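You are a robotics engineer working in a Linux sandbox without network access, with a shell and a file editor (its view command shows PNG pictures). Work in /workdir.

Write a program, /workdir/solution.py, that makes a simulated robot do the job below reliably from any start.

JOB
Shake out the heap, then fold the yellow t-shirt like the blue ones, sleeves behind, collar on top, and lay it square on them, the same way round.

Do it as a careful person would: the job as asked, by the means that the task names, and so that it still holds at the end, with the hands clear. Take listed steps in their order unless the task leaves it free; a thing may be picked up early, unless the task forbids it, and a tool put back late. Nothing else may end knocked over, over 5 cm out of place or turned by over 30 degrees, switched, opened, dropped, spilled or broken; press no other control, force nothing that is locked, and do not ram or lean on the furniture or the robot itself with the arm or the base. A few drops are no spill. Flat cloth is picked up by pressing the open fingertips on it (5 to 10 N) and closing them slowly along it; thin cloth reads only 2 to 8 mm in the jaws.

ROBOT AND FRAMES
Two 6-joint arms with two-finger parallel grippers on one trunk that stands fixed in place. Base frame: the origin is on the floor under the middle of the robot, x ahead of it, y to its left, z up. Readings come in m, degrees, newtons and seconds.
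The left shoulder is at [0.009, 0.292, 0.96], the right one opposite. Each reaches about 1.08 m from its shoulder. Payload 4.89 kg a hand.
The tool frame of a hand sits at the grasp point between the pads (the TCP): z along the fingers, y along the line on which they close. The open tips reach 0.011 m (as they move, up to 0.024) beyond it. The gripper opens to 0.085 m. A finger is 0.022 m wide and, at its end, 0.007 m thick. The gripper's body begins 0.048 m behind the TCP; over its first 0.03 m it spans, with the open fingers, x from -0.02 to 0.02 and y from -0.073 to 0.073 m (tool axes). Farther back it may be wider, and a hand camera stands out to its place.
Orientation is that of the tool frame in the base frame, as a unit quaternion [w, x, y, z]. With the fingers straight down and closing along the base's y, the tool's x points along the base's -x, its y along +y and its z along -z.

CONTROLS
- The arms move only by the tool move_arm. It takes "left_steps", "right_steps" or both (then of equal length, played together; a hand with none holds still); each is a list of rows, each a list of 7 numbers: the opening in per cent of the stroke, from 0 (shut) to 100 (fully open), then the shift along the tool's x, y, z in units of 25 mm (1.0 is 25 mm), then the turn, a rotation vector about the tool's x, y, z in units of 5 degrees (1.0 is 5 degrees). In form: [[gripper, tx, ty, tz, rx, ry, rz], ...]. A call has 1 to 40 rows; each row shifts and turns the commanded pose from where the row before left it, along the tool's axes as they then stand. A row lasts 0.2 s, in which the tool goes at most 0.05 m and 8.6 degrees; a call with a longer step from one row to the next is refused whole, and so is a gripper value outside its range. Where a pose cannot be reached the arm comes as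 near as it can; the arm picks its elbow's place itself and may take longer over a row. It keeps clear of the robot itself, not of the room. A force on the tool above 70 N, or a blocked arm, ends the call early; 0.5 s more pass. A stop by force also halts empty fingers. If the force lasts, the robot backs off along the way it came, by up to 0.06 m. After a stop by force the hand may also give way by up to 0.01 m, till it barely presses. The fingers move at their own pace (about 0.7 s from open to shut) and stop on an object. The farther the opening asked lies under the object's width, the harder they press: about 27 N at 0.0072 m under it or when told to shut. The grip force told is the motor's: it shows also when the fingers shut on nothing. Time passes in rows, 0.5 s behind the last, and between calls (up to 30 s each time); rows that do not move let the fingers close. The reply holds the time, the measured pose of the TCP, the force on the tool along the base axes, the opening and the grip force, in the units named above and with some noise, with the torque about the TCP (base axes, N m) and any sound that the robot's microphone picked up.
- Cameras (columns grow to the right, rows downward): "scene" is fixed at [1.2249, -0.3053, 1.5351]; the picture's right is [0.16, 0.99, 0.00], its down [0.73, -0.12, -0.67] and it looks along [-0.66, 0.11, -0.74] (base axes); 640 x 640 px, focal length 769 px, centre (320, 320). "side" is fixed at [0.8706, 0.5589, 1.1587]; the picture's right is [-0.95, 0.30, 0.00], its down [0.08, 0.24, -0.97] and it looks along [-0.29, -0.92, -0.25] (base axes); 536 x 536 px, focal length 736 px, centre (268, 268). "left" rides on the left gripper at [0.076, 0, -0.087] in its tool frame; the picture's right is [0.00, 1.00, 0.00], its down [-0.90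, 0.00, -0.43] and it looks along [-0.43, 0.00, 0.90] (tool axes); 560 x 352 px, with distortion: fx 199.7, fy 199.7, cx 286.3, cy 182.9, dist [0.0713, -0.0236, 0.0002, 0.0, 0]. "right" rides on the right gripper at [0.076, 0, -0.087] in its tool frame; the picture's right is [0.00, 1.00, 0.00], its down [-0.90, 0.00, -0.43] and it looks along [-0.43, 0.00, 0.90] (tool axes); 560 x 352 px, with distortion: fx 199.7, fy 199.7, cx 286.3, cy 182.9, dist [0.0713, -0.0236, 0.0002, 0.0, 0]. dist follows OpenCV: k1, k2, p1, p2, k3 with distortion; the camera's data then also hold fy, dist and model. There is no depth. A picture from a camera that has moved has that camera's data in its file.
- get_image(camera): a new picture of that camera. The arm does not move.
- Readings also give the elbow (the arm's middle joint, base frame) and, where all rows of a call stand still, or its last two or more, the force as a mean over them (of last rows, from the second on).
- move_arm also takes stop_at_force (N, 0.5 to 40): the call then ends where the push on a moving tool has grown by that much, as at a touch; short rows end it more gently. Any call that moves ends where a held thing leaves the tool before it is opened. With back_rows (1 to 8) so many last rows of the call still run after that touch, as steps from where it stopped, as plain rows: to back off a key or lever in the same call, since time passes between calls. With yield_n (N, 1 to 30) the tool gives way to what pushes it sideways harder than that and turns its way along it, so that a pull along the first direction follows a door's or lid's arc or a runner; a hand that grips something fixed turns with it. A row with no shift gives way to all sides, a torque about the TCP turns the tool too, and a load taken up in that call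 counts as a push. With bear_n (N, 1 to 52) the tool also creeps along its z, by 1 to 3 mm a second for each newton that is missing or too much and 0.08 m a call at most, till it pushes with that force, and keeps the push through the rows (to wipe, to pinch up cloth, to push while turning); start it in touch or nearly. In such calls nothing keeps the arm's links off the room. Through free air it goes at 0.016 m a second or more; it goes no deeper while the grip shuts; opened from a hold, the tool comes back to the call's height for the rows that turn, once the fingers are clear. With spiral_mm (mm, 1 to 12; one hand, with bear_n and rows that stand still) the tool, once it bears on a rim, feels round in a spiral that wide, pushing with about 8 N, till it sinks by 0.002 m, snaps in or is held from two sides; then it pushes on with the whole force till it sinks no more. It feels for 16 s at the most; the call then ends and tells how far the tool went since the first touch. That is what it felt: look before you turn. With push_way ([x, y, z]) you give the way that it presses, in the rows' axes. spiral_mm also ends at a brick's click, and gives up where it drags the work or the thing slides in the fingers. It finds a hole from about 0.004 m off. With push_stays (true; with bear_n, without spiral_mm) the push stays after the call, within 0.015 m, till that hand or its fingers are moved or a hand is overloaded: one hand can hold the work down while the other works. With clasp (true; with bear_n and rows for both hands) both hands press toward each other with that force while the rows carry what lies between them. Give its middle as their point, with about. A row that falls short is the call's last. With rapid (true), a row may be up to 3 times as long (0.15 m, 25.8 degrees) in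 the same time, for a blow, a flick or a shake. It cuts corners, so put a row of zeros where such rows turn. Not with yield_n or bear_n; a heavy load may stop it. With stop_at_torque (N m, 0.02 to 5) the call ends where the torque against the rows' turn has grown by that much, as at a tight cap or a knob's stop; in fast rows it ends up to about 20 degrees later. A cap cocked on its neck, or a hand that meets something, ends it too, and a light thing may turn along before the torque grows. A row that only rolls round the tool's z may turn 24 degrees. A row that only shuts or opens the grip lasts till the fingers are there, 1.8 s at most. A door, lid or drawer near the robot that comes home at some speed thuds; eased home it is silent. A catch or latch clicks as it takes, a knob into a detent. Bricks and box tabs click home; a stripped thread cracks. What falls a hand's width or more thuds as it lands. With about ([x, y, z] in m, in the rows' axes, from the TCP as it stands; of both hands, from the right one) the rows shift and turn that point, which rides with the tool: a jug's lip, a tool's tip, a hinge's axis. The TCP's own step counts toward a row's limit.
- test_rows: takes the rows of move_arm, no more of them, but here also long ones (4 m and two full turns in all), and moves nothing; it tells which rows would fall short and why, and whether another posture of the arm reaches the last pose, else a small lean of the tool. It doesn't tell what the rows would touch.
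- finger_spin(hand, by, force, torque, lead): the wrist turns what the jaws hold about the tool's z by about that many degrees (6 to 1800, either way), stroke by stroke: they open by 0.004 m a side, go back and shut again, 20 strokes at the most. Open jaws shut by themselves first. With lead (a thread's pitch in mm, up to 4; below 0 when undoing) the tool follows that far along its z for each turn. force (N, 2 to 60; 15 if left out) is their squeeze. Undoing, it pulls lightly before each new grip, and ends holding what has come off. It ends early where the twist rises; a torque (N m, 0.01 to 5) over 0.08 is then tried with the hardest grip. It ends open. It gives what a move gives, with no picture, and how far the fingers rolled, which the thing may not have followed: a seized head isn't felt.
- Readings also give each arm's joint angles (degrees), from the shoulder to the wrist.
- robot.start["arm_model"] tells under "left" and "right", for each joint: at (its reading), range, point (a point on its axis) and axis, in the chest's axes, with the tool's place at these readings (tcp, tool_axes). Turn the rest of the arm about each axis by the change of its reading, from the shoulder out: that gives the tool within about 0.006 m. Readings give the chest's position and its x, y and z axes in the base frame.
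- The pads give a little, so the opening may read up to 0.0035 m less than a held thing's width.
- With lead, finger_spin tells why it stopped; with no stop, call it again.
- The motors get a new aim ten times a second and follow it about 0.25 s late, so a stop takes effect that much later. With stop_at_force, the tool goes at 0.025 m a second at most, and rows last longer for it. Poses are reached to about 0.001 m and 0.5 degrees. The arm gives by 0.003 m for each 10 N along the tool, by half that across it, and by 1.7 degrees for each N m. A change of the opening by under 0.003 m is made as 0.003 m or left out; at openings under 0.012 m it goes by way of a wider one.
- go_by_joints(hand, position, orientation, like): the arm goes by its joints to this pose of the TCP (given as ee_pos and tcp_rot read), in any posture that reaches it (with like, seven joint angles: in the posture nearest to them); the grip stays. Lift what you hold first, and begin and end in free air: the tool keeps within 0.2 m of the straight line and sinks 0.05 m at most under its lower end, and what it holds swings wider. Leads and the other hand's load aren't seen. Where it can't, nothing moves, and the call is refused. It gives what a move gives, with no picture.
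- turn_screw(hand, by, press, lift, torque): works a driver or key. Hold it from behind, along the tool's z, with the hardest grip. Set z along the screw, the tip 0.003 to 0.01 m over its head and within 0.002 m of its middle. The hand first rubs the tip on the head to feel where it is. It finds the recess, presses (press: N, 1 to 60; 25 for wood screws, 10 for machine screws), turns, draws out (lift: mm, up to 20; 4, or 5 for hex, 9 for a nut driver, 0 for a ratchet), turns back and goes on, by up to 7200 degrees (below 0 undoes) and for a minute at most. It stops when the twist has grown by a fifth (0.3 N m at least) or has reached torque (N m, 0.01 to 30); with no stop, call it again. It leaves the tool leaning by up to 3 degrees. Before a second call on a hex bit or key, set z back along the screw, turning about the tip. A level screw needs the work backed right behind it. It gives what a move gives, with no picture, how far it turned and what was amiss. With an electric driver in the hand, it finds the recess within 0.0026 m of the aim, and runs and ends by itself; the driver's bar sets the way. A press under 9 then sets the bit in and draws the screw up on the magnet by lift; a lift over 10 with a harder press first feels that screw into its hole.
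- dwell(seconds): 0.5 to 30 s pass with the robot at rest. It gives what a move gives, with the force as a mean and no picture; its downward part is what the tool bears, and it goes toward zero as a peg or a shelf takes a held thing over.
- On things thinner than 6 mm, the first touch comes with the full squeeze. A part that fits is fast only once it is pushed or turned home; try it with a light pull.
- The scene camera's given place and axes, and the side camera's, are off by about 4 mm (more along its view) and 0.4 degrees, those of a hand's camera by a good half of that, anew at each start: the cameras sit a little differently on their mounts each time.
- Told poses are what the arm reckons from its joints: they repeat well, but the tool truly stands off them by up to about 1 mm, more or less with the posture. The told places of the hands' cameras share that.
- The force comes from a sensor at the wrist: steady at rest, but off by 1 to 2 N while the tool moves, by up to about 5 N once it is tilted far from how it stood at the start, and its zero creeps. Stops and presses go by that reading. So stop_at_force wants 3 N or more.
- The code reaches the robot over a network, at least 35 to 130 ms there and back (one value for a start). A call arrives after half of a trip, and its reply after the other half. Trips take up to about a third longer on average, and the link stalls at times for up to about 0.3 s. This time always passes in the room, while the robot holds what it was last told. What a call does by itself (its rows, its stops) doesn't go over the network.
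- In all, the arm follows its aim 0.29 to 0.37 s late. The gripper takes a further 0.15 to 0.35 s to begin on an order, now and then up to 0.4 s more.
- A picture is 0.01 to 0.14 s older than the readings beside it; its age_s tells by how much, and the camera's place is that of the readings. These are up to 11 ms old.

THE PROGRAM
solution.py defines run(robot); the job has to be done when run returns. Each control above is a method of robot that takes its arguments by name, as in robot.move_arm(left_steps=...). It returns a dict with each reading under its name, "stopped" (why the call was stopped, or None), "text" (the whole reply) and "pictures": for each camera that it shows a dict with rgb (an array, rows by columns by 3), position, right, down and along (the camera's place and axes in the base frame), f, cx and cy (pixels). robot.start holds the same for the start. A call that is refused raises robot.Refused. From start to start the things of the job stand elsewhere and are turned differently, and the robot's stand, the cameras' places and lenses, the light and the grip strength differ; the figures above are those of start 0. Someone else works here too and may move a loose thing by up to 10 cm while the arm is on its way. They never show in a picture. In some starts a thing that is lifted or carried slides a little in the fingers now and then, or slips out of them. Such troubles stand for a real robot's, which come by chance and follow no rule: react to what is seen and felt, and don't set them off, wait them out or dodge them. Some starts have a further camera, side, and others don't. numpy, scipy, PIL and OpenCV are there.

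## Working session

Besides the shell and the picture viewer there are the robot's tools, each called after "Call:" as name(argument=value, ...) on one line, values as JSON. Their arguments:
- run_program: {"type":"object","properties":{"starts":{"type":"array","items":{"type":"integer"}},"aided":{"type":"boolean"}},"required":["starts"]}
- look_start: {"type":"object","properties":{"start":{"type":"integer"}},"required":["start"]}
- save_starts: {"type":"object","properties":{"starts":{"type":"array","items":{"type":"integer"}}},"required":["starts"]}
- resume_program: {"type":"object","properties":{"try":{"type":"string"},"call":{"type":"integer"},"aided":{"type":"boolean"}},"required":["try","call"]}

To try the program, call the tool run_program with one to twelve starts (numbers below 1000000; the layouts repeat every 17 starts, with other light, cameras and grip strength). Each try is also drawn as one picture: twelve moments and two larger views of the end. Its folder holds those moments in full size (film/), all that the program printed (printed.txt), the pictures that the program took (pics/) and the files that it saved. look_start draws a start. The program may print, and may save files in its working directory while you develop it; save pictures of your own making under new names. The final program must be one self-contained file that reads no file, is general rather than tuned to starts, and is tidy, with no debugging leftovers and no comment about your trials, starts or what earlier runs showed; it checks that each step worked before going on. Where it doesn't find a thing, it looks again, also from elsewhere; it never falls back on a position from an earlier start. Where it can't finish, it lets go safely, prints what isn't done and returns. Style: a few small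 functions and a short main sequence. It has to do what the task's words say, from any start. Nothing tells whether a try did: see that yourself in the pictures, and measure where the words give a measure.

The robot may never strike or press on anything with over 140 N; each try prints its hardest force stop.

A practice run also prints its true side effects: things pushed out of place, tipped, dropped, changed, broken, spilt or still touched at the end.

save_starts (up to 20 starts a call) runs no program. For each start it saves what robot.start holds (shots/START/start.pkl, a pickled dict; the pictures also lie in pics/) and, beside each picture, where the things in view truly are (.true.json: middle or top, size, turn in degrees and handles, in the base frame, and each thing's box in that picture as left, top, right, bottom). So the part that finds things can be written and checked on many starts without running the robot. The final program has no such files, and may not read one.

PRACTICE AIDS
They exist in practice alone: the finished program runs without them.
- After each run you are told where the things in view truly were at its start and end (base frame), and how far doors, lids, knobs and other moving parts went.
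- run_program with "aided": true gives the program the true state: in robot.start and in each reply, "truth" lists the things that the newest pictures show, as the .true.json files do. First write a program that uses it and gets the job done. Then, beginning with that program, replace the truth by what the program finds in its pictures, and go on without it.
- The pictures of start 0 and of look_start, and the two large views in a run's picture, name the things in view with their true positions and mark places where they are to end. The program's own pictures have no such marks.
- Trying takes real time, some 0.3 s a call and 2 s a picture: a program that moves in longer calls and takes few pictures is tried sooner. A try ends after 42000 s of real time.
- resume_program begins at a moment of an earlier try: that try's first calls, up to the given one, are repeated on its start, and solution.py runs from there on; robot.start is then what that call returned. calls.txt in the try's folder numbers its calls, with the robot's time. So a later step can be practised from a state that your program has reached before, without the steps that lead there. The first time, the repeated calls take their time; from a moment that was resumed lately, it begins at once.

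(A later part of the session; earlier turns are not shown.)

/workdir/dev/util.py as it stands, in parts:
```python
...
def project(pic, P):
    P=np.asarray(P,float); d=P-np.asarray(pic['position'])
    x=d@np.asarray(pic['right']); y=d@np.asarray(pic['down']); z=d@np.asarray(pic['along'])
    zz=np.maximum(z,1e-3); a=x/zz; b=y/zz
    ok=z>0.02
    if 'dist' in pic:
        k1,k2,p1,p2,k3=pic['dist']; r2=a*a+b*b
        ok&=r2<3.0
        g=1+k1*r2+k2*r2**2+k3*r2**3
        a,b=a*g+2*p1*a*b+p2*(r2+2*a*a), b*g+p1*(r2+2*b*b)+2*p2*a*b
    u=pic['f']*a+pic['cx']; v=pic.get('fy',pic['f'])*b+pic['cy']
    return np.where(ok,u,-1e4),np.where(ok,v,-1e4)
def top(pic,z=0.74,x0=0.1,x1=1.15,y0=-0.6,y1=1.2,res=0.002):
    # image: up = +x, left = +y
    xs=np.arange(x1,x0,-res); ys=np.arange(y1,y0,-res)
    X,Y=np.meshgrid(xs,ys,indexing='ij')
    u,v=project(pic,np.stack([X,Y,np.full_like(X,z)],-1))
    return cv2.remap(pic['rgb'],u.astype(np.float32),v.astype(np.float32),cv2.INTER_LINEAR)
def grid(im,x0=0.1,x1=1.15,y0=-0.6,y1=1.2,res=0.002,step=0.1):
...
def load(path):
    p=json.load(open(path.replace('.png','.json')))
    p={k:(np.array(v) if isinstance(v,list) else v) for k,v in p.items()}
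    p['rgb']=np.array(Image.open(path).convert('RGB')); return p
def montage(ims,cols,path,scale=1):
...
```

View /workdir/runs/005_start2/film.png

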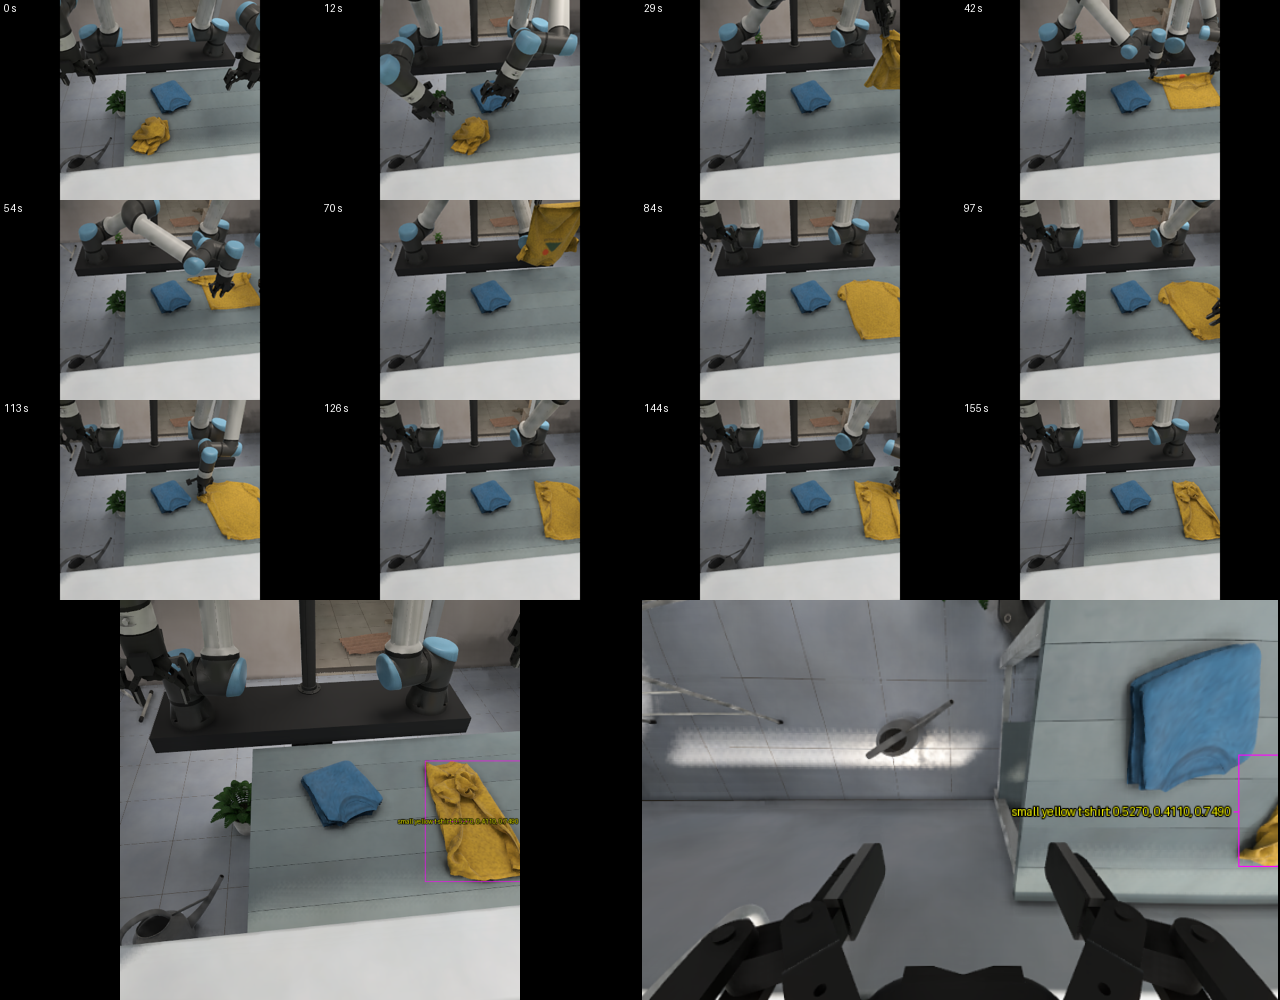

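```bash
cd /workdir/runs; for s in 0 7 4 5 10 12 16; do echo "== $s: $(ls 005_start$s | tr '\n' ' ')"; tail -n 3 005_start$s/log.txt 2>/dev/null | cut -c1-200; tail -n 2 005_start$s/calls.txt 2>/dev/null | cut -c1-200; done; cat 005_start2/calls.txt | cut -c1-100 | head -70
```

```text
== 0: log.txt pics printed.txt solution.py 
   truth left {'centre': [0.868, -0.247, 0.772], 'corners': [[0.972, -0.277, 0.742], [0.784, -0.158, 0.743], [0.761, -0.21, 0.744], [0.931, -0.357, 0.748]], 'top_z': 0.851, 'own_corners': [[0.79, -0.2
   truth right {'centre': [0.868, -0.247, 0.772], 'corners': [[0.972, -0.277, 0.742], [0.784, -0.158, 0.743], [0.761, -0.21, 0.744], [0.931, -0.357, 0.748]], 'top_z': 0.851, 'own_corners': [[0.79, -0.
[   85s   15.0]  5r l:[0.808, -0.189, 0.745] y-51 l[6, -12] w34.5 F[0.3, -0.5, 1.9] r:[0.929, -0.33, 0.743] y-84 l[0, 0] w33.9 F[-0.4, -0.2, 1.4] 
== 7: log.txt pics printed.txt solution.py 
   truth left {'centre': [0.693, -0.268, 0.772], 'corners': [[0.788, -0.319, 0.742], [0.629, -0.164, 0.743], [0.596, -0.21, 0.744], [0.732, -0.389, 0.748]], 'top_z': 0.851, 'own_corners': [[0.613, -0.
   truth right {'centre': [0.693, -0.268, 0.772], 'corners': [[0.788, -0.319, 0.742], [0.629, -0.164, 0.743], [0.596, -0.21, 0.744], [0.732, -0.389, 0.748]], 'top_z': 0.851, 'own_corners': [[0.613, -0
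[  183s   20.8]  5r l:[0.627, -0.219, 0.749] y-15 l[0, 0] w33.9 F[-1.1, 0.3, 11.4] r:[0.737, -0.359, 0.743] y83 l[0, 0] w33.6 F[-0.5, 0.0, 1.1] 
== 4: log.txt pics printed.txt solution.py 
   truth left {'centre': [0.762, -0.004, 0.772], 'corners': [[0.851, -0.065, 0.742], [0.709, 0.106, 0.743], [0.671, 0.063, 0.744], [0.788, -0.129, 0.748]], 'top_z': 0.851, 'own_corners': [[0.683, 0.00
   truth right {'centre': [0.762, -0.004, 0.772], 'corners': [[0.851, -0.065, 0.742], [0.709, 0.106, 0.743], [0.671, 0.063, 0.744], [0.788, -0.129, 0.748]], 'top_z': 0.851, 'own_corners': [[0.683, 0.0
[   78s   10.9]  5r l:[0.723, 0.075, 0.744] y-68 l[0, 0] w34.0 F[-0.5, 1.0, 4.3] r:[0.794, -0.098, 0.744] y78 l[0, 0] w34.0 F[0.1, 0.7, 1.5] 
== 5: log.txt pics printed.txt solution.py 
   truth left {'centre': [0.799, 0.076, 0.772], 'corners': [[0.907, 0.063, 0.742], [0.702, 0.15, 0.743], [0.688, 0.095, 0.744], [0.879, -0.023, 0.748]], 'top_z': 0.851, 'own_corners': [[0.725, 0.048, 
   truth right {'centre': [0.799, 0.076, 0.772], 'corners': [[0.907, 0.063, 0.742], [0.702, 0.15, 0.743], [0.688, 0.095, 0.744], [0.879, -0.023, 0.748]], 'top_z': 0.851, 'own_corners': [[0.725, 0.048,
[  112s   11.8]  5r l:[0.725, 0.128, 0.744] y-41 l[0, 0] w34.1 F[-0.8, 0.4, 4.4] r:[0.873, 0.017, 0.744] y-75 l[0, 6] w34.3 F[-0.5, -0.1, 0.1] 
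== 10: log.txt pics printed.txt solution.py 
   truth left {'centre': [0.816, -0.246, 0.772], 'corners': [[0.907, -0.306, 0.742], [0.762, -0.137, 0.743], [0.725, -0.18, 0.744], [0.845, -0.37, 0.748]], 'top_z': 0.851, 'own_corners': [[0.737, -0.2
   truth right {'centre': [0.816, -0.246, 0.772], 'corners': [[0.907, -0.306, 0.742], [0.762, -0.137, 0.743], [0.725, -0.18, 0.744], [0.845, -0.37, 0.748]], 'top_z': 0.851, 'own_corners': [[0.737, -0.
[   65s   11.4]  5r l:[0.775, -0.176, 0.745] y-67 l[2, -5] w34.3 F[0.7, 1.5, 3.2] r:[0.851, -0.337, 0.743] y78 l[0, 0] w34.3 F[-0.1, 0.2, 0.9] 
== 12: log.txt pics printed.txt solution.py 
[   53s    9.2]  5r l:[0.644, 0.139, 0.745] y-42 l[4, -3] w34.8 F[0.3, 0.4, 3.4] r:[0.794, 0.032, 0.743] y-74 l[0, 0] w33.9 F[0.0, -0.2, 0.0] 
[  537s   16.2]  4r l:[0.645, 0.139, 0.745] y-42 l[4, -3] w8.7 F[-0.3, -0.1, 6.9] r:[0.795, 0.033, 0.743] y-74 l[0, 0] w5.1 F[0.5, -1.1, 5.1] 
[  660s   17.6]  1r l:[0.645, 0.139, 0.755] y-42 l[4, -3] w5.1 F[0.2, 0.3, 0.1] r:[0.794, 0.032, 0.751] y-74 l[0, 0] w5.1 F[-0.2, -0.1, -0.5] 
== 16: log.txt pics printed.txt solution.py 
   truth left {'centre': [0.824, 0.18, 0.772], 'corners': [[0.93, 0.159, 0.742], [0.732, 0.26, 0.743], [0.714, 0.206, 0.744], [0.897, 0.075, 0.748]], 'top_z': 0.851, 'own_corners': [[0.748, 0.157, 0.7
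   truth right {'centre': [0.824, 0.18, 0.772], 'corners': [[0.93, 0.159, 0.742], [0.732, 0.26, 0.743], [0.714, 0.206, 0.744], [0.897, 0.075, 0.748]], 'top_z': 0.851, 'own_corners': [[0.748, 0.157, 0.
[   73s   11.6]  5r l:[0.754, 0.237, 0.744] y-49 l[0, 0] w33.6 F[-0.4, -0.5, 5.1] r:[0.899, 0.115, 0.746] y72 l[8, 24] w33.9 F[-0.3, -1.4, 1.6] 
1 1.8 s move_arm
2 1.9 s get_image
3 2.0 s get_image
4 6.8 s move_arm
5 6.9 s get_image
6 12.3 s move_arm
7 12.4 s get_image
8 12.6 s get_image
9 16.9 s move_arm
10 17.1 s get_image
11 17.2 s get_image
12 19.0 s move_arm
13 21.8 s move_arm
14 22.8 s move_arm
15 28.5 s move_arm
16 33.0 s move_arm
17 34.9 s move_arm
18 35.0 s get_image
19 38.4 s move_arm
20 42.2 s move_arm
21 45.1 s move_arm
22 48.8 s move_arm
23 48.9 s get_image
24 54.0 s move_arm
25 55.7 s move_arm
26 64.3 s move_arm
27 66.7 s move_arm
28 70.4 s move_arm
29 70.5 s get_image
30 76.1 s move_arm
31 78.9 s move_arm
32 83.7 s move_arm
33 83.9 s get_image
34 87.2 s move_arm
35 88.7 s move_arm
36 91.3 s move_arm
37 92.2 s move_arm
38 94.3 s move_arm
39 97.1 s move_arm
40 100.7 s move_arm
41 100.8 s get_image
42 104.1 s move_arm
43 105.7 s move_arm
44 112.9 s move_arm
45 113.9 s move_arm
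46 117.1 s move_arm
47 119.8 s move_arm
48 123.4 s move_arm
49 123.5 s get_image
50 126.4 s move_arm
51 128.0 s move_arm
52 129.6 s move_arm
53 130.6 s move_arm
54 132.6 s move_arm
55 135.3 s move_arm
56 138.1 s move_arm
57 138.2 s get_image
58 140.9 s move_arm
59 142.5 s move_arm
60 144.0 s move_arm
61 145.0 s move_arm
62 148.3 s move_arm
63 151.1 s move_arm
64 154.3 s move_arm
65 154.4 s get_image
```

```bash
cd /workdir/dev; cat > tops.py <<'E'
import sys,glob,os,numpy as np,cv2
from util import *
# usage: tops.py out.png cols res run[:idx,idx] ...   top views of the high left/right pictures
out,cols,res=sys.argv[1],int(sys.argv[2]),float(sys.argv[3]); ims=[]
for a in sys.argv[4:]:
    run,_,sel=a.partition(':')
    fs=sorted(glob.glob(f'/workdir/runs/{run}/pics/*_left.png')+glob.glob(f'/workdir/runs/{run}/pics/*_right.png'))
    for f in fs:
        n=int(os.path.basename(f)[:3]); p=load(f)
        if sel:
            if sel.startswith('>'):
                if n<=int(sel[1:]): continue
            elif str(n) not in sel.split(','): continue
        d=p['along']; 
        c=p['position'][:2]+ (p['position'][2]-0.74)*np.array(d[:2])/max(-d[2],.3)*0
        rgb=p['rgb'].astype(float); 
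        big=top(p,0.742,0.1,1.1,-0.5,1.1,0.004).astype(float); m=(np.minimum(big[...,0],big[...,1])-big[...,2])/(big.max(-1)+12)>0.25
        m&=big[...,0]>big[...,1]
        k,lab,st,cen=cv2.connectedComponentsWithStats(m.astype(np.uint8))
        if k>1:
            i=1+np.argmax(st[1:,4]); x,y,w,h=st[i,:4]; c=np.array([1.1-(y+h/2)*0.004,1.1-(x+w/2)*0.004])
        R=float(os.environ.get('R',0.28)); z=float(os.environ.get('Z',0.742))
        box=(c[0]-R,c[0]+R,c[1]-R,c[1]+R)
        im=grid(top(p,z,*box,res),*box,res)
        cv2.putText(im,f'{run} {os.path.basename(f)[:-4]}',(30,im.shape[0]-6),0,0.45,(0,0,255),1); ims.append(im)
montage(ims,cols,out)
E
python3 tops.py /workdir/pics/a.png 3 0.00125 005_start2:30,45,55,66,76,86
```

```text
(no output)
```

View /workdir/pics/a.png

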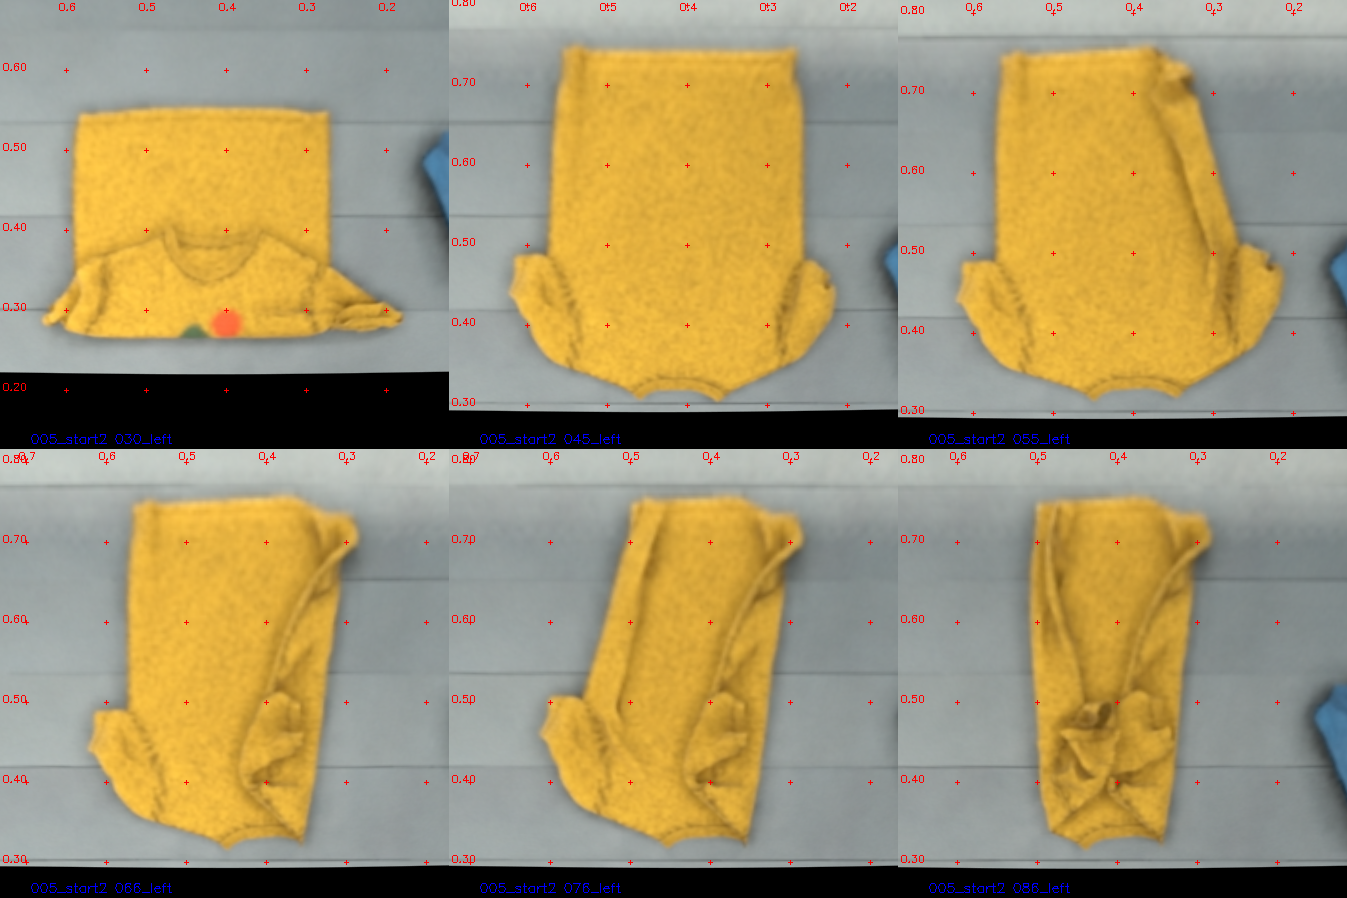

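```bash
cd /workdir/runs; for s in 0 7 4 5 10 12 16 1 8 9 15; do echo "== $s"; stat -c '%y %s %n' 005_start$s/log.txt 005_start$s/printed.txt 005_start$s/solution.py | cut -c12-19,36-; cat 005_start$s/printed.txt | tail -3; done; for s in 1 8 9 15; do echo "=== $s"; grep -E '^\[' 005_start$s/log.txt | cut -c1-20 | tr '\n' ' '; echo; done
```

```text
== 0
22:34:10 3146 005_start0/log.txt
22:32:45 0 005_start0/printed.txt
22:32:44 32575 005_start0/solution.py
== 7
22:35:01 3657 005_start7/log.txt
22:31:58 0 005_start7/printed.txt
22:31:57 32575 005_start7/solution.py
== 4
22:33:54 3140 005_start4/log.txt
22:32:35 0 005_start4/printed.txt
22:32:35 32575 005_start4/solution.py
== 5
22:33:52 3133 005_start5/log.txt
22:31:59 0 005_start5/printed.txt
22:31:59 32575 005_start5/solution.py
== 10
22:33:06 3182 005_start10/log.txt
22:32:00 0 005_start10/printed.txt
22:31:59 32575 005_start10/solution.py
== 12
22:43:00 3414 005_start12/log.txt
22:31:59 0 005_start12/printed.txt
22:31:59 32575 005_start12/solution.py
== 16
22:33:54 3145 005_start16/log.txt
22:32:41 0 005_start16/printed.txt
22:32:40 32575 005_start16/solution.py
== 1
23:17:46 9698 005_start1/log.txt
23:17:41 36 005_start1/printed.txt
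22:31:56 32575 005_start1/solution.py
trouble the fingers shut on nothing
== 8
23:15:37 10043 005_start8/log.txt
23:15:34 36 005_start8/printed.txt
22:32:38 32575 005_start8/solution.py
trouble the fingers shut on nothing
== 9
23:24:54 13858 005_start9/log.txt
23:24:51 36 005_start9/printed.txt
22:32:38 32575 005_start9/solution.py
trouble the fingers shut on nothing
== 15
23:07:49 5285 005_start15/log.txt
23:07:49 818 005_start15/printed.txt
22:32:44 32575 005_start15/solution.py
    contour = max(cv2.findContours(mask.astype(np.uint8), cv2.RETR_EXTERNAL, cv2.CHAIN_APPROX_NONE)[0], key=len)
                                   ^^^^^^^^^^^
AttributeError: 'NoneType' object has no attribute 'astype'
=== 1
[    4s    1.9]  5r  [   14s    5.6]  8r  [   27s    9.9] 12r  [   58s   11.8]  5r  [  367s   16.4]  4r  [  428s   17.3]  1r  [  879s   22.7] 19r  [ 1245s   26.9] 16r  [ 1389s   28.8]  1r  [ 1704s   32.8] 12r  [ 2015s   36.6] 15r  [ 2095s   39.6]  8r  [ 2105s   44.4] 16r  [ 2116s   49.0] 18r  [ 2129s   50.5]  4r  [ 2199s   53.5]  4r  [ 2215s   54.4]  1r  [ 2279s   57.8] 13r  [ 2365s   62.4] 19r  [ 2401s   65.1]  7r  [ 2410s   69.5] 18r  [ 2419s   72.9] 12r  [ 2432s   74.3]  4r  [ 2495s   77.2]  4r  [ 2520s   78.1]  1r  [ 2586s   81.2] 12r  [ 2656s   84.7]  7r  [ 2666s   88.2] 13r  [ 2677s   91.5] 12r  [ 2688s   92.9]  4r  [ 2729s   95.4]  4r  [ 2743s   96.3]  1r  
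=== 8
[    6s    2.0]  6r  [   15s    4.7]  7r  [   27s    8.2] 11r  [   71s   10.3]  5r  [  277s   13.8]  4r  [  335s   14.8]  1r  [  580s   19.2] 17r  [ 1011s   23.6] 16r  [ 1080s   24.6]  1r  [ 1358s   28.1] 12r  [ 1632s   31.9] 15r  [ 1735s   34.7]  7r  [ 1747s   38.5] 15r  [ 1761s   43.0] 16r  [ 1796s   44.5]  4r  [ 2024s   47.3]  4r  [ 2054s   48.3]  1r  [ 2122s   51.7] 13r  [ 2143s   52.9]  2r  [ 2197s   56.6]  8r  [ 2278s   61.8] 21r  [ 2305s   64.6]  7r  [ 2315s   69.6] 17r  [ 2322s   72.5]  9r  [ 2329s   74.0]  4r  [ 2357s   75.6]  4r  [ 2395s   76.6]  1r  [ 2486s   78.5]  6r  [ 2531s   81.3]  7r  [ 2536s   83.8]  8r  [ 2544s   86.7]  9r  [ 2555s   88.2]  4r  [ 2570s   89.8]  4r  [ 2575s   90.7]  1r  
=== 9
[    7s    2.8]  6r  [   23s    7.8] 13r  [   30s    9.8]  1r  [   45s   15.4] 18r  [   59s   19.7] 11r  [   96s   21.7]  5r  [  279s   24.7]  4r  [  331s   25.6]  1r  [  642s   31.1] 19r  [ 1089s   35.5] 16r  [ 1228s   37.3]  1r  [ 1505s   40.8] 12r  [ 1796s   44.5] 15r  [ 1921s   47.5]  7r  [ 1933s   51.1] 14r  [ 1949s   55.6] 16r  [ 1989s   57.1]  4r  [ 2090s   60.1]  4r  [ 2115s   61.0]  1r  [ 2178s   64.4] 13r  [ 2203s   65.7]  3r  [ 2252s   68.5]  8r  [ 2362s   74.5] 21r  [ 2393s   78.1]  7r  [ 2402s   82.3] 16r  [ 2413s   86.0] 13r  [ 2426s   87.6]  4r  [ 2488s   90.2]  4r  [ 2512s   91.1]  1r  [ 2581s   94.3] 12r  [ 2636s   97.7]  7r  [ 2642s  101.0] 13r  [ 2652s  104.7] 13r  [ 2662s  106.2]  4r  [ 2707s  109.0]  4r  [ 2726s  109.9]  1r  [ 2807s  114.0] 12r  [ 2845s  116.5]  7r  [ 2852s  119.9] 13r  [ 2860s  123.5]  9r  [ 2874s  125.1]  4r  [ 2937s  127.5]  4r  [ 2959s  128.5]  1r  [ 3030s  131.7] 12r  [ 3083s  134.4]  7r  [ 3089s  137.1]  9r  [ 3095s  139.9]  9r  [ 3103s  141.4]  4r  [ 3120s  143.0]  4r  [ 3132s  143.9]  1r  
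=== 15
[    6s    2.2]  7r  [   18s    5.8] 11r  [   33s   10.1] 15r  [   80s   12.0]  5r  [  335s   15.9]  4r  [  398s   16.9]  1r  [  901s   22.6] 20r  [ 1319s   27.0] 16r  [ 1462s   28.9]  1r  [ 1722s   32.4] 12r  [ 2034s   36.2] 15r  [ 2096s   39.9]  7r  [ 2103s   43.1] 12r  
```

```bash
cd /workdir/dev; ls ../runs/005_start{1,8,9,15}/pics | grep png | tr '\n' ' '; for s in 1 8 9; do echo; echo "=== $s"; grep -v truth ../runs/005_start$s/log.txt | cut -c1-150 | tail -n +7 | awk 'NR>4' | tail -n 26; done
```

```text
000_left.png 000_right.png 000_scene.png 000_side.png 002_left.png 003_right.png 006_left.png 007_right.png 009_left.png 010_right.png 021_left.png 028_left.png 036_left.png 041_left.png 052_left.png 058_left.png 059_scene.png 000_left.png 000_right.png 000_scene.png 000_side.png 002_left.png 003_right.png 006_left.png 007_right.png 009_left.png 010_right.png 020_left.png 027_left.png 000_left.png 000_right.png 000_scene.png 000_side.png 002_left.png 003_right.png 005_left.png 006_right.png 009_left.png 010_right.png 020_left.png 027_left.png 037_left.png 044_left.png 054_left.png 060_left.png 061_scene.png 000_left.png 000_right.png 000_scene.png 000_side.png 002_left.png 003_right.png 006_right.png 008_right.png 011_left.png 012_right.png 014_left.png 015_right.png 025_left.png 032_left.png 042_left.png 048_left.png 059_left.png 069_left.png 079_left.png 085_left.png 086_scene.png 
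=== 1
[ 1389s   28.8]  1r l:[0.58, 0.697, 1.219] y-90 l[0, 0] w4.1 F[-0.7, -0.9, -0.8] r:[0.579, 0.305, 1.219] y-90 l[24, 30] w3.2 F[-0.4, 0.4, 0.2] 
[ 1704s   32.8] 12r l:[0.579, 0.696, 1.219] y-90 l[0, 0] w4.1 F[-0.1, -1.0, -0.7] r:[0.579, 0.305, 1.218] y-90 l[24, 30] w3.2 F[-0.3, 0.8, 0.1] 
[ 2015s   36.6] 15r l:[0.3, 0.696, 0.774] y-90 l[0, 6] w4.1 F[0.2, -0.7, -0.1] r:[0.299, 0.305, 0.773] y-90 l[-6, 0] w2.7 F[0.8, 1.1, -0.3] 
[ 2095s   39.6]  8r l:[0.3, 0.691, 0.874] y-90 l[0, 6] w50.0 F[0.1, -0.3, -0.5] r:[0.304, 0.305, 0.873] y-90 l[-18, 0] w50.5 F[0.4, 1.3, 0.0] 
[ 2105s   44.4] 16r l:[0.456, 0.501, 1.188] y0 l[0, 0] w84.8 F[-0.3, -0.4, -0.1] r:[0.449, -0.349, 1.1] y0 l[0, 0] w85.3 F[-0.2, 0.8, 0.2] 
hem (array([0.538, 0.358]), array([0.546, 0.665]), array([-1.   ,  0.026]))
[ 2116s   49.0] 18r l:[0.525, 0.647, 0.832] y88 l[0, 0] w33.5 F[-0.5, -0.3, 0.6] r:[0.518, 0.388, 0.833] y88 l[0, 5] w33.5 F[0.1, 0.3, 0.3] 
[ 2129s   50.5]  4r l:[0.526, 0.647, 0.743] y88 l[0, 0] w34.0 F[-0.3, 0.4, 0.4] r:[0.519, 0.388, 0.744] y88 l[0, 5] w33.5 F[0.6, 0.6, 0.6] 
[ 2199s   53.5]  4r l:[0.527, 0.647, 0.742] y88 l[0, 0] w3.2 F[-1.0, -0.4, 4.9] r:[0.52, 0.389, 0.743] y88 l[0, 5] w2.7 F[0.0, 1.0, 5.9] 
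[ 2215s   54.4]  1r l:[0.526, 0.646, 0.751] y88 l[0, 0] w3.2 F[-0.2, -0.1, 0.0] r:[0.519, 0.388, 0.751] y88 l[0, 5] w2.7 F[0.1, 0.6, -0.7] 
[ 2279s   57.8] 13r l:[0.27, 0.629, 1.21] y90 l[-6, 6] w3.2 F[0.3, 0.4, -0.3] r:[0.27, 0.372, 1.209] y90 l[6, 12] w2.7 F[0.2, -0.1, -0.3] 
[ 2365s   62.4] 19r l:[0.72, 0.63, 0.752] y90 l[0, 0] w3.2 F[-0.5, -0.4, 0.0] r:[0.72, 0.371, 0.752] y90 l[24, 18] w2.7 F[-1.2, -0.3, 0.6] 
[ 2401s   65.1]  7r l:[0.72, 0.63, 0.851] y90 l[0, 0] w30.5 F[-0.6, 0.3, -1.0] r:[0.704, 0.359, 0.846] y90 l[24, 18] w30.0 F[-0.3, -0.2, -0.4] 
[ 2410s   69.5] 18r l:[0.526, 0.501, 1.188] y0 l[0, 0] w85.3 F[-0.6, 0.4, -0.1] r:[0.449, -0.35, 1.1] y0 l[0, 0] w84.8 F[0.0, 0.7, -0.5] 
side 1 {'seq': 'S-H', 'close': 'par', 'tilt': 40} len 0.42264758550103415 sleeve 0.28963861654130824 0.18345807222586097 tip 0.19000247231544284
[ 2419s   72.9] 12r l:[0.46, 0.302, 0.832] y-87 l[0, 0] w30.5 F[0.2, 0.1, 0.3] r:[0.449, -0.35, 1.101] y0 l[0, 0] w85.3 F[0.3, 0.1, -0.6] 
[ 2432s   74.3]  4r l:[0.46, 0.301, 0.744] y-87 l[0, 0] w30.5 F[-0.2, -0.2, 1.0] r:[0.449, -0.35, 1.101] y0 l[0, 0] w85.3 F[0.3, 0.4, 0.3] 
[ 2495s   77.2]  4r l:[0.461, 0.302, 0.743] y-87 l[0, 0] w4.1 F[0.0, -0.2, 5.3] r:[0.449, -0.35, 1.101] y0 l[0, 0] w85.3 F[0.4, 0.4, 0.1] 
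[ 2520s   78.1]  1r l:[0.46, 0.301, 0.753] y-87 l[0, 0] w4.1 F[0.3, -0.4, -0.2] r:[0.449, -0.35, 1.101] y0 l[0, 0] w85.3 F[0.2, 0.4, 0.0] 
[ 2586s   81.2] 12r l:[0.447, 0.483, 0.755] y-87 l[3, -40] w4.1 F[-2.4, -1.5, 9.7] r:[0.449, -0.35, 1.101] y0 l[0, 0] w85.3 F[0.4, 0.1, -0.6] 
[ 2656s   84.7]  7r l:[0.445, 0.51, 0.843] y-87 l[3, -40] w30.0 F[-2.0, -0.1, 0.9] r:[0.449, -0.349, 1.1] y0 l[0, 0] w85.3 F[0.8, 0.3, -0.1] 
[ 2666s   88.2] 13r l:[0.527, 0.499, 1.188] y0 l[0, 0] w85.3 F[-0.2, 0.0, 0.2] r:[0.449, -0.35, 1.1] y-0 l[0, 0] w85.3 F[0.5, 0.4, -0.3] 
[ 2677s   91.5] 12r l:[0.712, 0.354, 0.832] y-87 l[0, 0] w30.0 F[-0.4, 0.0, 0.3] r:[0.449, -0.35, 1.101] y-0 l[0, 0] w85.3 F[-0.2, 0.7, 0.0] 
[ 2688s   92.9]  4r l:[0.712, 0.355, 0.743] y-87 l[0, 0] w30.0 F[0.0, 0.2, 0.6] r:[0.449, -0.35, 1.1] y-0 l[0, 0] w85.3 F[0.4, 0.2, 0.2] 
[ 2729s   95.4]  4r l:[0.712, 0.355, 0.742] y-87 l[0, 0] w0.0 F[-0.8, -0.1, 4.6] r:[0.449, -0.35, 1.1] y-0 l[0, 0] w85.3 F[0.5, 0.2, 0.1] 
[ 2743s   96.3]  1r l:[0.712, 0.355, 0.752] y-87 l[0, 0] w0.0 F[-0.3, 0.4, -0.4] r:[0.449, -0.35, 1.1] y-0 l[0, 0] w85.3 F[0.3, 0.4, 0.0] 

=== 8
[ 1632s   31.9] 15r l:[0.3, 0.648, 0.774] y-90 l[0, 0] w3.2 F[0.6, -0.2, 0.8] r:[0.3, 0.247, 0.775] y90 l[0, 0] w2.7 F[-0.4, 1.8, -0.7] 
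[ 1735s   34.7]  7r l:[0.3, 0.649, 0.875] y-90 l[0, 0] w50.0 F[0.1, 0.0, 0.3] r:[0.3, 0.247, 0.874] y90 l[0, 0] w50.0 F[-0.2, -0.4, -0.1] 
[ 1747s   38.5] 15r l:[0.456, 0.448, 1.189] y-0 l[0, 0] w84.8 F[0.6, -0.1, -0.3] r:[0.45, -0.35, 1.102] y0 l[0, 0] w85.3 F[-0.6, 0.4, 0.0] 
hem (array([0.544, 0.31 ]), array([0.551, 0.617]), array([-1.   ,  0.022]))
[ 1761s   43.0] 16r l:[0.53, 0.597, 0.831] y89 l[0, 0] w33.5 F[0.1, 0.1, 0.2] r:[0.525, 0.33, 0.83] y89 l[0, 0] w34.0 F[-0.4, -0.3, -0.3] 
[ 1796s   44.5]  4r l:[0.531, 0.597, 0.742] y89 l[0, 0] w33.5 F[0.1, -0.1, 1.7] r:[0.525, 0.33, 0.744] y89 l[0, 0] w34.0 F[-0.2, -0.2, 0.3] 
[ 2024s   47.3]  4r l:[0.531, 0.597, 0.743] y89 l[0, 0] w4.0 F[-0.5, -0.5, 7.2] r:[0.526, 0.33, 0.743] y89 l[0, 0] w2.7 F[-0.5, -0.3, 5.2] 
[ 2054s   48.3]  1r l:[0.53, 0.596, 0.751] y89 l[0, 0] w4.0 F[0.0, -0.1, -0.8] r:[0.526, 0.33, 0.751] y89 l[0, 0] w2.7 F[-0.2, 0.8, -0.6] 
[ 2122s   51.7] 13r l:[0.27, 0.579, 1.209] y90 l[-6, 0] w3.6 F[0.9, -0.3, -0.5] r:[0.269, 0.321, 1.209] y90 l[0, 6] w2.7 F[0.5, 0.5, -0.5] 
[ 2143s   52.9]  2r l:[0.271, 0.579, 1.299] y90 l[-6, 0] w3.6 F[0.4, -0.5, -0.7] r:[0.269, 0.321, 1.299] y90 l[0, 18] w2.7 F[-0.6, 1.2, -1.0] 
[ 2197s   56.6]  8r l:[0.271, 0.579, 1.299] y90 l[-6, 0] w3.6 F[0.0, 0.2, -0.4] r:[0.269, 0.321, 1.298] y90 l[0, 18] w2.7 F[-1.0, 0.8, -0.5] 
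[ 2278s   61.8] 21r l:[0.72, 0.573, 0.751] y90 l[0, 0] w4.0 F[0.2, 0.3, 0.6] r:[0.719, 0.319, 0.752] y90 l[12, 12] w2.7 F[-0.6, 0.9, 0.8] 
[ 2305s   64.6]  7r l:[0.719, 0.574, 0.85] y90 l[0, 0] w30.0 F[-0.1, 0.3, -0.9] r:[0.712, 0.311, 0.849] y90 l[12, 12] w29.6 F[-0.9, 1.3, -0.4] 
[ 2315s   69.6] 17r l:[0.526, 0.45, 1.188] y0 l[0, 0] w85.3 F[0.6, -0.2, -0.5] r:[0.449, -0.349, 1.101] y0 l[0, 0] w85.3 F[-0.4, 0.6, -0.2] 
side 1 {'seq': 'M-S', 'close': 'perp', 'tilt': 45} len 0.4253390782378293 sleeve 0.3037346768434603 0.18375318120993173 tip 0.19848954190093165
[ 2322s   72.5]  9r l:[0.542, 0.307, 0.832] y2 l[0, 0] w29.6 F[-0.3, 0.2, 0.1] r:[0.449, -0.349, 1.101] y0 l[0, 0] w85.3 F[-0.3, 0.8, 0.2] 
[ 2329s   74.0]  4r l:[0.543, 0.307, 0.743] y2 l[0, 0] w30.0 F[-0.1, -0.3, 0.1] r:[0.449, -0.349, 1.101] y0 l[0, 0] w85.3 F[-0.7, 0.7, -0.1] 
[ 2357s   75.6]  4r l:[0.542, 0.319, 0.742] y2 l[0, 0] w4.4 F[0.0, -2.0, 5.4] r:[0.449, -0.349, 1.101] y0 l[0, 0] w85.3 F[-0.6, 0.7, 0.4] 
[ 2395s   76.6]  1r l:[0.542, 0.319, 0.752] y2 l[0, 0] w4.0 F[0.3, 0.2, -0.7] r:[0.449, -0.349, 1.101] y0 l[0, 0] w85.3 F[-0.9, 0.8, 0.5] 
[ 2486s   78.5]  6r l:[0.54, 0.387, 0.754] y2 l[2, -45] w3.6 F[0.1, -1.1, -2.3] r:[0.449, -0.349, 1.101] y0 l[0, 0] w85.3 F[-0.2, 0.6, -0.3] 
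[ 2531s   81.3]  7r l:[0.538, 0.416, 0.841] y2 l[2, -45] w30.0 F[-0.6, -1.0, -2.9] r:[0.449, -0.349, 1.101] y0 l[0, 0] w85.3 F[-0.7, 0.6, 0.2] 
[ 2536s   83.8]  8r l:[0.525, 0.449, 1.187] y0 l[0, 0] w85.3 F[-0.3, 0.1, 0.2] r:[0.449, -0.349, 1.101] y-0 l[0, 0] w85.3 F[-1.2, 0.4, 0.2] 
[ 2544s   86.7]  9r l:[0.439, 0.257, 0.831] y2 l[0, 0] w30.0 F[0.4, 0.1, 0.1] r:[0.449, -0.349, 1.101] y-0 l[0, 0] w85.3 F[-0.8, 0.1, -0.3] 
[ 2555s   88.2]  4r l:[0.442, 0.256, 0.743] y2 l[0, 0] w30.0 F[0.1, 0.0, -0.1] r:[0.449, -0.349, 1.101] y-0 l[0, 0] w85.3 F[-0.3, -0.2, 0.0] 
[ 2570s   89.8]  4r l:[0.441, 0.269, 0.743] y2 l[0, 0] w0.0 F[0.0, -0.4, 0.6] r:[0.449, -0.349, 1.101] y-0 l[0, 0] w85.3 F[-0.2, 0.0, 0.1] 
[ 2575s   90.7]  1r l:[0.441, 0.269, 0.754] y2 l[0, 0] w0.0 F[0.3, 0.6, -1.2] r:[0.449, -0.349, 1.101] y-0 l[0, 0] w85.3 F[0.1, 0.1, 0.4] 

=== 9
[ 2413s   86.0] 13r l:[0.43, 0.248, 0.837] y-90 l[0, 30] w30.0 F[-0.3, 0.3, -0.8] r:[0.449, -0.35, 1.099] y-0 l[0, 0] w84.6 F[0.0, -0.3, -0.6] 
[ 2426s   87.6]  4r l:[0.431, 0.248, 0.749] y-90 l[0, 30] w30.0 F[-0.5, 0.5, 3.8] r:[0.449, -0.35, 1.099] y-0 l[0, 0] w84.6 F[0.2, -0.1, -0.3] 
[ 2488s   90.2]  4r l:[0.431, 0.249, 0.749] y-90 l[0, 30] w2.7 F[-0.5, -0.4, 5.6] r:[0.449, -0.35, 1.099] y-0 l[0, 0] w84.6 F[-0.1, -0.2, -0.4] 
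[ 2512s   91.1]  1r l:[0.431, 0.249, 0.758] y-90 l[0, 30] w2.7 F[-0.2, 0.9, -1.3] r:[0.449, -0.35, 1.099] y-0 l[0, 0] w84.6 F[0.0, -0.3, -0.3] 
[ 2581s   94.3] 12r l:[0.43, 0.417, 0.755] y-90 l[0, -50] w2.7 F[-1.5, -1.0, 7.8] r:[0.449, -0.35, 1.099] y-0 l[0, 0] w84.6 F[0.1, -0.6, 0.0] 
[ 2636s   97.7]  7r l:[0.43, 0.448, 0.84] y-90 l[0, -50] w30.0 F[0.0, -0.4, -0.8] r:[0.449, -0.35, 1.099] y-0 l[0, 0] w84.6 F[0.1, -0.1, -0.4] 
[ 2642s  101.0] 13r l:[0.526, 0.424, 1.188] y0 l[0, 0] w84.6 F[-1.0, -0.2, -0.8] r:[0.449, -0.35, 1.099] y-0 l[0, 0] w84.6 F[0.1, -0.2, -0.2] 
[ 2652s  104.7] 13r l:[0.656, 0.298, 0.836] y-90 l[0, 30] w30.4 F[-0.3, 0.8, -0.3] r:[0.449, -0.35, 1.1] y-0 l[0, 0] w84.6 F[-0.1, -0.1, -0.3] 
[ 2662s  106.2]  4r l:[0.656, 0.298, 0.747] y-90 l[0, 30] w30.4 F[-0.1, 0.5, -0.1] r:[0.449, -0.35, 1.099] y-0 l[0, 0] w84.6 F[0.0, -0.1, -0.5] 
[ 2707s  109.0]  4r l:[0.657, 0.3, 0.747] y-90 l[0, 30] w2.3 F[0.0, 0.2, 5.3] r:[0.449, -0.35, 1.099] y-0 l[0, 0] w84.6 F[-0.1, -0.5, -0.3] 
[ 2726s  109.9]  1r l:[0.656, 0.3, 0.755] y-90 l[0, 30] w2.3 F[0.2, 0.7, -1.1] r:[0.449, -0.35, 1.099] y-0 l[0, 0] w84.6 F[0.1, -0.3, -0.6] 
[ 2807s  114.0] 12r l:[0.656, 0.367, 0.755] y-90 l[0, -50] w2.3 F[0.1, -0.4, 0.7] r:[0.449, -0.35, 1.099] y-0 l[0, 0] w84.6 F[0.1, -0.1, -0.7] 
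[ 2845s  116.5]  7r l:[0.656, 0.397, 0.84] y-90 l[0, -50] w30.4 F[-0.9, -0.9, -1.1] r:[0.449, -0.35, 1.099] y-0 l[0, 0] w84.6 F[0.1, -0.4, -0.7] 
[ 2852s  119.9] 13r l:[0.526, 0.425, 1.19] y0 l[0, 0] w85.0 F[-0.5, 0.2, -0.7] r:[0.449, -0.35, 1.099] y-0 l[0, 0] w84.6 F[0.4, -0.5, -0.3] 
side -1 {'seq': 'S-Q', 'close': 'perp', 'tilt': 50} len 0.44057272750713494 sleeve 0.30001859661749425 0.18413161740065326 tip 0.21009941555790587
[ 2860s  123.5]  9r l:[0.447, 0.605, 0.832] y0 l[0, 0] w30.0 F[-0.4, -0.2, 0.3] r:[0.449, -0.35, 1.099] y-0 l[0, 0] w84.6 F[-0.1, -1.0, 0.1] 
[ 2874s  125.1]  4r l:[0.447, 0.605, 0.744] y0 l[0, 0] w30.4 F[-0.1, -0.4, 1.2] r:[0.449, -0.35, 1.099] y-0 l[0, 0] w84.6 F[0.3, -0.6, -0.2] 
[ 2937s  127.5]  4r l:[0.447, 0.591, 0.743] y0 l[0, 0] w3.9 F[-0.3, -0.1, 6.0] r:[0.449, -0.35, 1.099] y-0 l[0, 0] w84.6 F[0.1, -0.7, -0.3] 
[ 2959s  128.5]  1r l:[0.447, 0.591, 0.753] y0 l[0, 0] w3.5 F[-0.2, 0.1, -0.5] r:[0.449, -0.35, 1.099] y-0 l[0, 0] w84.6 F[0.4, -0.5, -0.3] 
[ 3030s  131.7] 12r l:[0.446, 0.433, 0.754] y0 l[0, 50] w3.5 F[-0.3, 0.9, -0.2] r:[0.449, -0.35, 1.099] y-0 l[0, 0] w84.6 F[-0.4, -0.1, -0.3] 
[ 3083s  134.4]  7r l:[0.446, 0.402, 0.84] y0 l[0, 50] w30.4 F[-0.4, 1.0, -1.3] r:[0.449, -0.35, 1.099] y-0 l[0, 0] w84.6 F[0.0, -0.3, -0.6] 
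[ 3089s  137.1]  9r l:[0.525, 0.425, 1.188] y-0 l[0, 0] w85.0 F[-0.4, 0.6, -0.2] r:[0.449, -0.35, 1.099] y-0 l[0, 0] w84.6 F[0.2, -0.6, -0.7] 
[ 3095s  139.9]  9r l:[0.656, 0.55, 0.832] y0 l[0, 0] w30.0 F[-0.3, 0.1, 0.4] r:[0.449, -0.351, 1.099] y-0 l[0, 0] w84.6 F[0.3, -0.5, -0.2] 
[ 3103s  141.4]  4r l:[0.656, 0.55, 0.744] y0 l[0, 0] w30.0 F[-0.1, 0.1, 0.2] r:[0.449, -0.35, 1.099] y-0 l[0, 0] w84.6 F[0.1, -0.2, -0.3] 
[ 3120s  143.0]  4r l:[0.656, 0.538, 0.742] y0 l[0, 0] w0.0 F[-0.5, 0.4, 0.3] r:[0.449, -0.35, 1.099] y-0 l[0, 0] w84.6 F[0.1, -0.5, -0.2] 
[ 3132s  143.9]  1r l:[0.656, 0.538, 0.754] y0 l[0, 0] w0.0 F[-0.9, 0.0, -0.6] r:[0.449, -0.35, 1.099] y-0 l[0, 0] w84.6 F[0.2, -0.5, -0.3] 
```

```bash
cd /workdir/dev; python3 tops.py /workdir/pics/a.png 4 0.0016 005_start1:28,41,52 005_start8:27,44,54 005_start9:32,48,59,69,79 ; grep -v truth ../runs/005_start15/log.txt | cut -c1-170 | tail -n 12;  grep truth ../runs/005_start15/log.txt | tail -n 2 | cut -c1-400
```

```text
corners ({'at': array([ 0.828, -0.092]), 'inward': array([ 0.185, -0.983]), 'likeness': np.float64(0.7651813099876663)}, {'at': array([ 0.86 , -0.332]), 'inward': array([
[   33s   10.1] 15r l:[0.835, -0.128, 0.884] y-79 l[6, -12] w34.0 F[-0.5, 0.1, 0.2] r:[0.871, -0.306, 0.882] y67 l[0, 0] w34.0 F[0.2, 0.0, 0.7] 
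[   80s   12.0]  5r l:[0.835, -0.128, 0.746] y-79 l[2, -10] w34.0 F[-0.2, -0.4, 2.5] r:[0.871, -0.306, 0.743] y67 l[0, 0] w34.0 F[0.4, 0.8, 1.3] 
[  335s   15.9]  4r l:[0.835, -0.129, 0.746] y-79 l[2, -10] w6.5 F[-1.1, 0.1, 6.4] r:[0.872, -0.307, 0.744] y67 l[0, 0] w2.9 F[0.2, 0.1, 5.5] 
[  398s   16.9]  1r l:[0.835, -0.129, 0.754] y-79 l[2, -10] w6.1 F[-0.4, -0.2, -0.1] r:[0.871, -0.306, 0.752] y67 l[0, 0] w2.9 F[0.4, 0.2, 0.0] 
[  901s   22.6] 20r l:[0.58, 0.381, 1.219] y-90 l[0, 0] w5.5 F[-0.3, -0.1, 0.0] r:[0.578, 0.139, 1.217] y90 l[6, 6] w2.9 F[-0.4, -0.8, -0.4] 
[ 1319s   27.0] 16r l:[0.58, 0.462, 1.218] y-90 l[0, 0] w5.5 F[-0.2, -2.1, 0.4] r:[0.58, 0.057, 1.218] y90 l[6, 6] w2.9 F[-0.1, 2.0, -0.4] stopped in row 10 (left hand): 
[ 1462s   28.9]  1r l:[0.579, 0.455, 1.22] y-90 l[0, 0] w5.5 F[-0.1, -0.7, 0.3] r:[0.58, 0.065, 1.219] y90 l[6, 6] w2.9 F[0.0, 0.0, -0.7] 
[ 1722s   32.4] 12r l:[0.579, 0.456, 1.219] y-90 l[0, 0] w5.5 F[0.5, -0.9, -0.7] r:[0.58, 0.065, 1.219] y90 l[6, 6] w2.9 F[0.3, 0.5, -0.7] 
[ 2034s   36.2] 15r l:[0.299, 0.455, 0.774] y-90 l[-12, 0] w5.1 F[0.0, -0.8, 0.2] r:[0.3, 0.064, 0.774] y90 l[0, 0] w2.9 F[0.6, 0.6, -0.1] 
[ 2096s   39.9]  7r l:[0.308, 0.455, 0.873] y-90 l[-12, 0] w50.3 F[0.0, 0.4, 0.2] r:[0.3, 0.064, 0.873] y90 l[0, 0] w50.3 F[0.0, 0.1, 0.7] 
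[ 2103s   43.1] 12r l:[0.455, 0.261, 1.188] y0 l[0, 0] w85.1 F[-0.2, 0.2, 0.1] r:[0.45, -0.35, 1.099] y0 l[0, 0] w85.1 F[0.0, 0.1, 0.4] 
   truth left {'centre': [0.575, 0.286, 1.138], 'corners': [[0.578, 0.037, 1.222], [0.59, 0.494, 1.211], [0.557, 0.475, 1.192], [0.578, 0.037, 1.222]], 'top_z': 1.232, 'own_corners': [[0.564, 0.432, 0.954], [0.563, 0.137, 0.958], [0.579, 0.053, 1.215], [0.587, 0.47, 1.209]], 'lies_open': 0.13, 'neck': [0.581, 0.278, 1.109]}
   truth left {'centre': [0.349, 0.287, 0.017], 'corners': [[0.419, 0.488, 0.005], [0.372, 0.477, 0.008], [0.285, 0.073, 0.007], [0.32, 0.073, 0.014]], 'top_z': 0.066, 'own_corners': [[0.422, 0.403, 0.043], [0.387, 0.141, 0.005], [0.319, 0.077, 0.002], [0.399, 0.471, 0.009]], 'lies_open': 0.31, 'neck': [0.267, 0.305, 0.004]}
```

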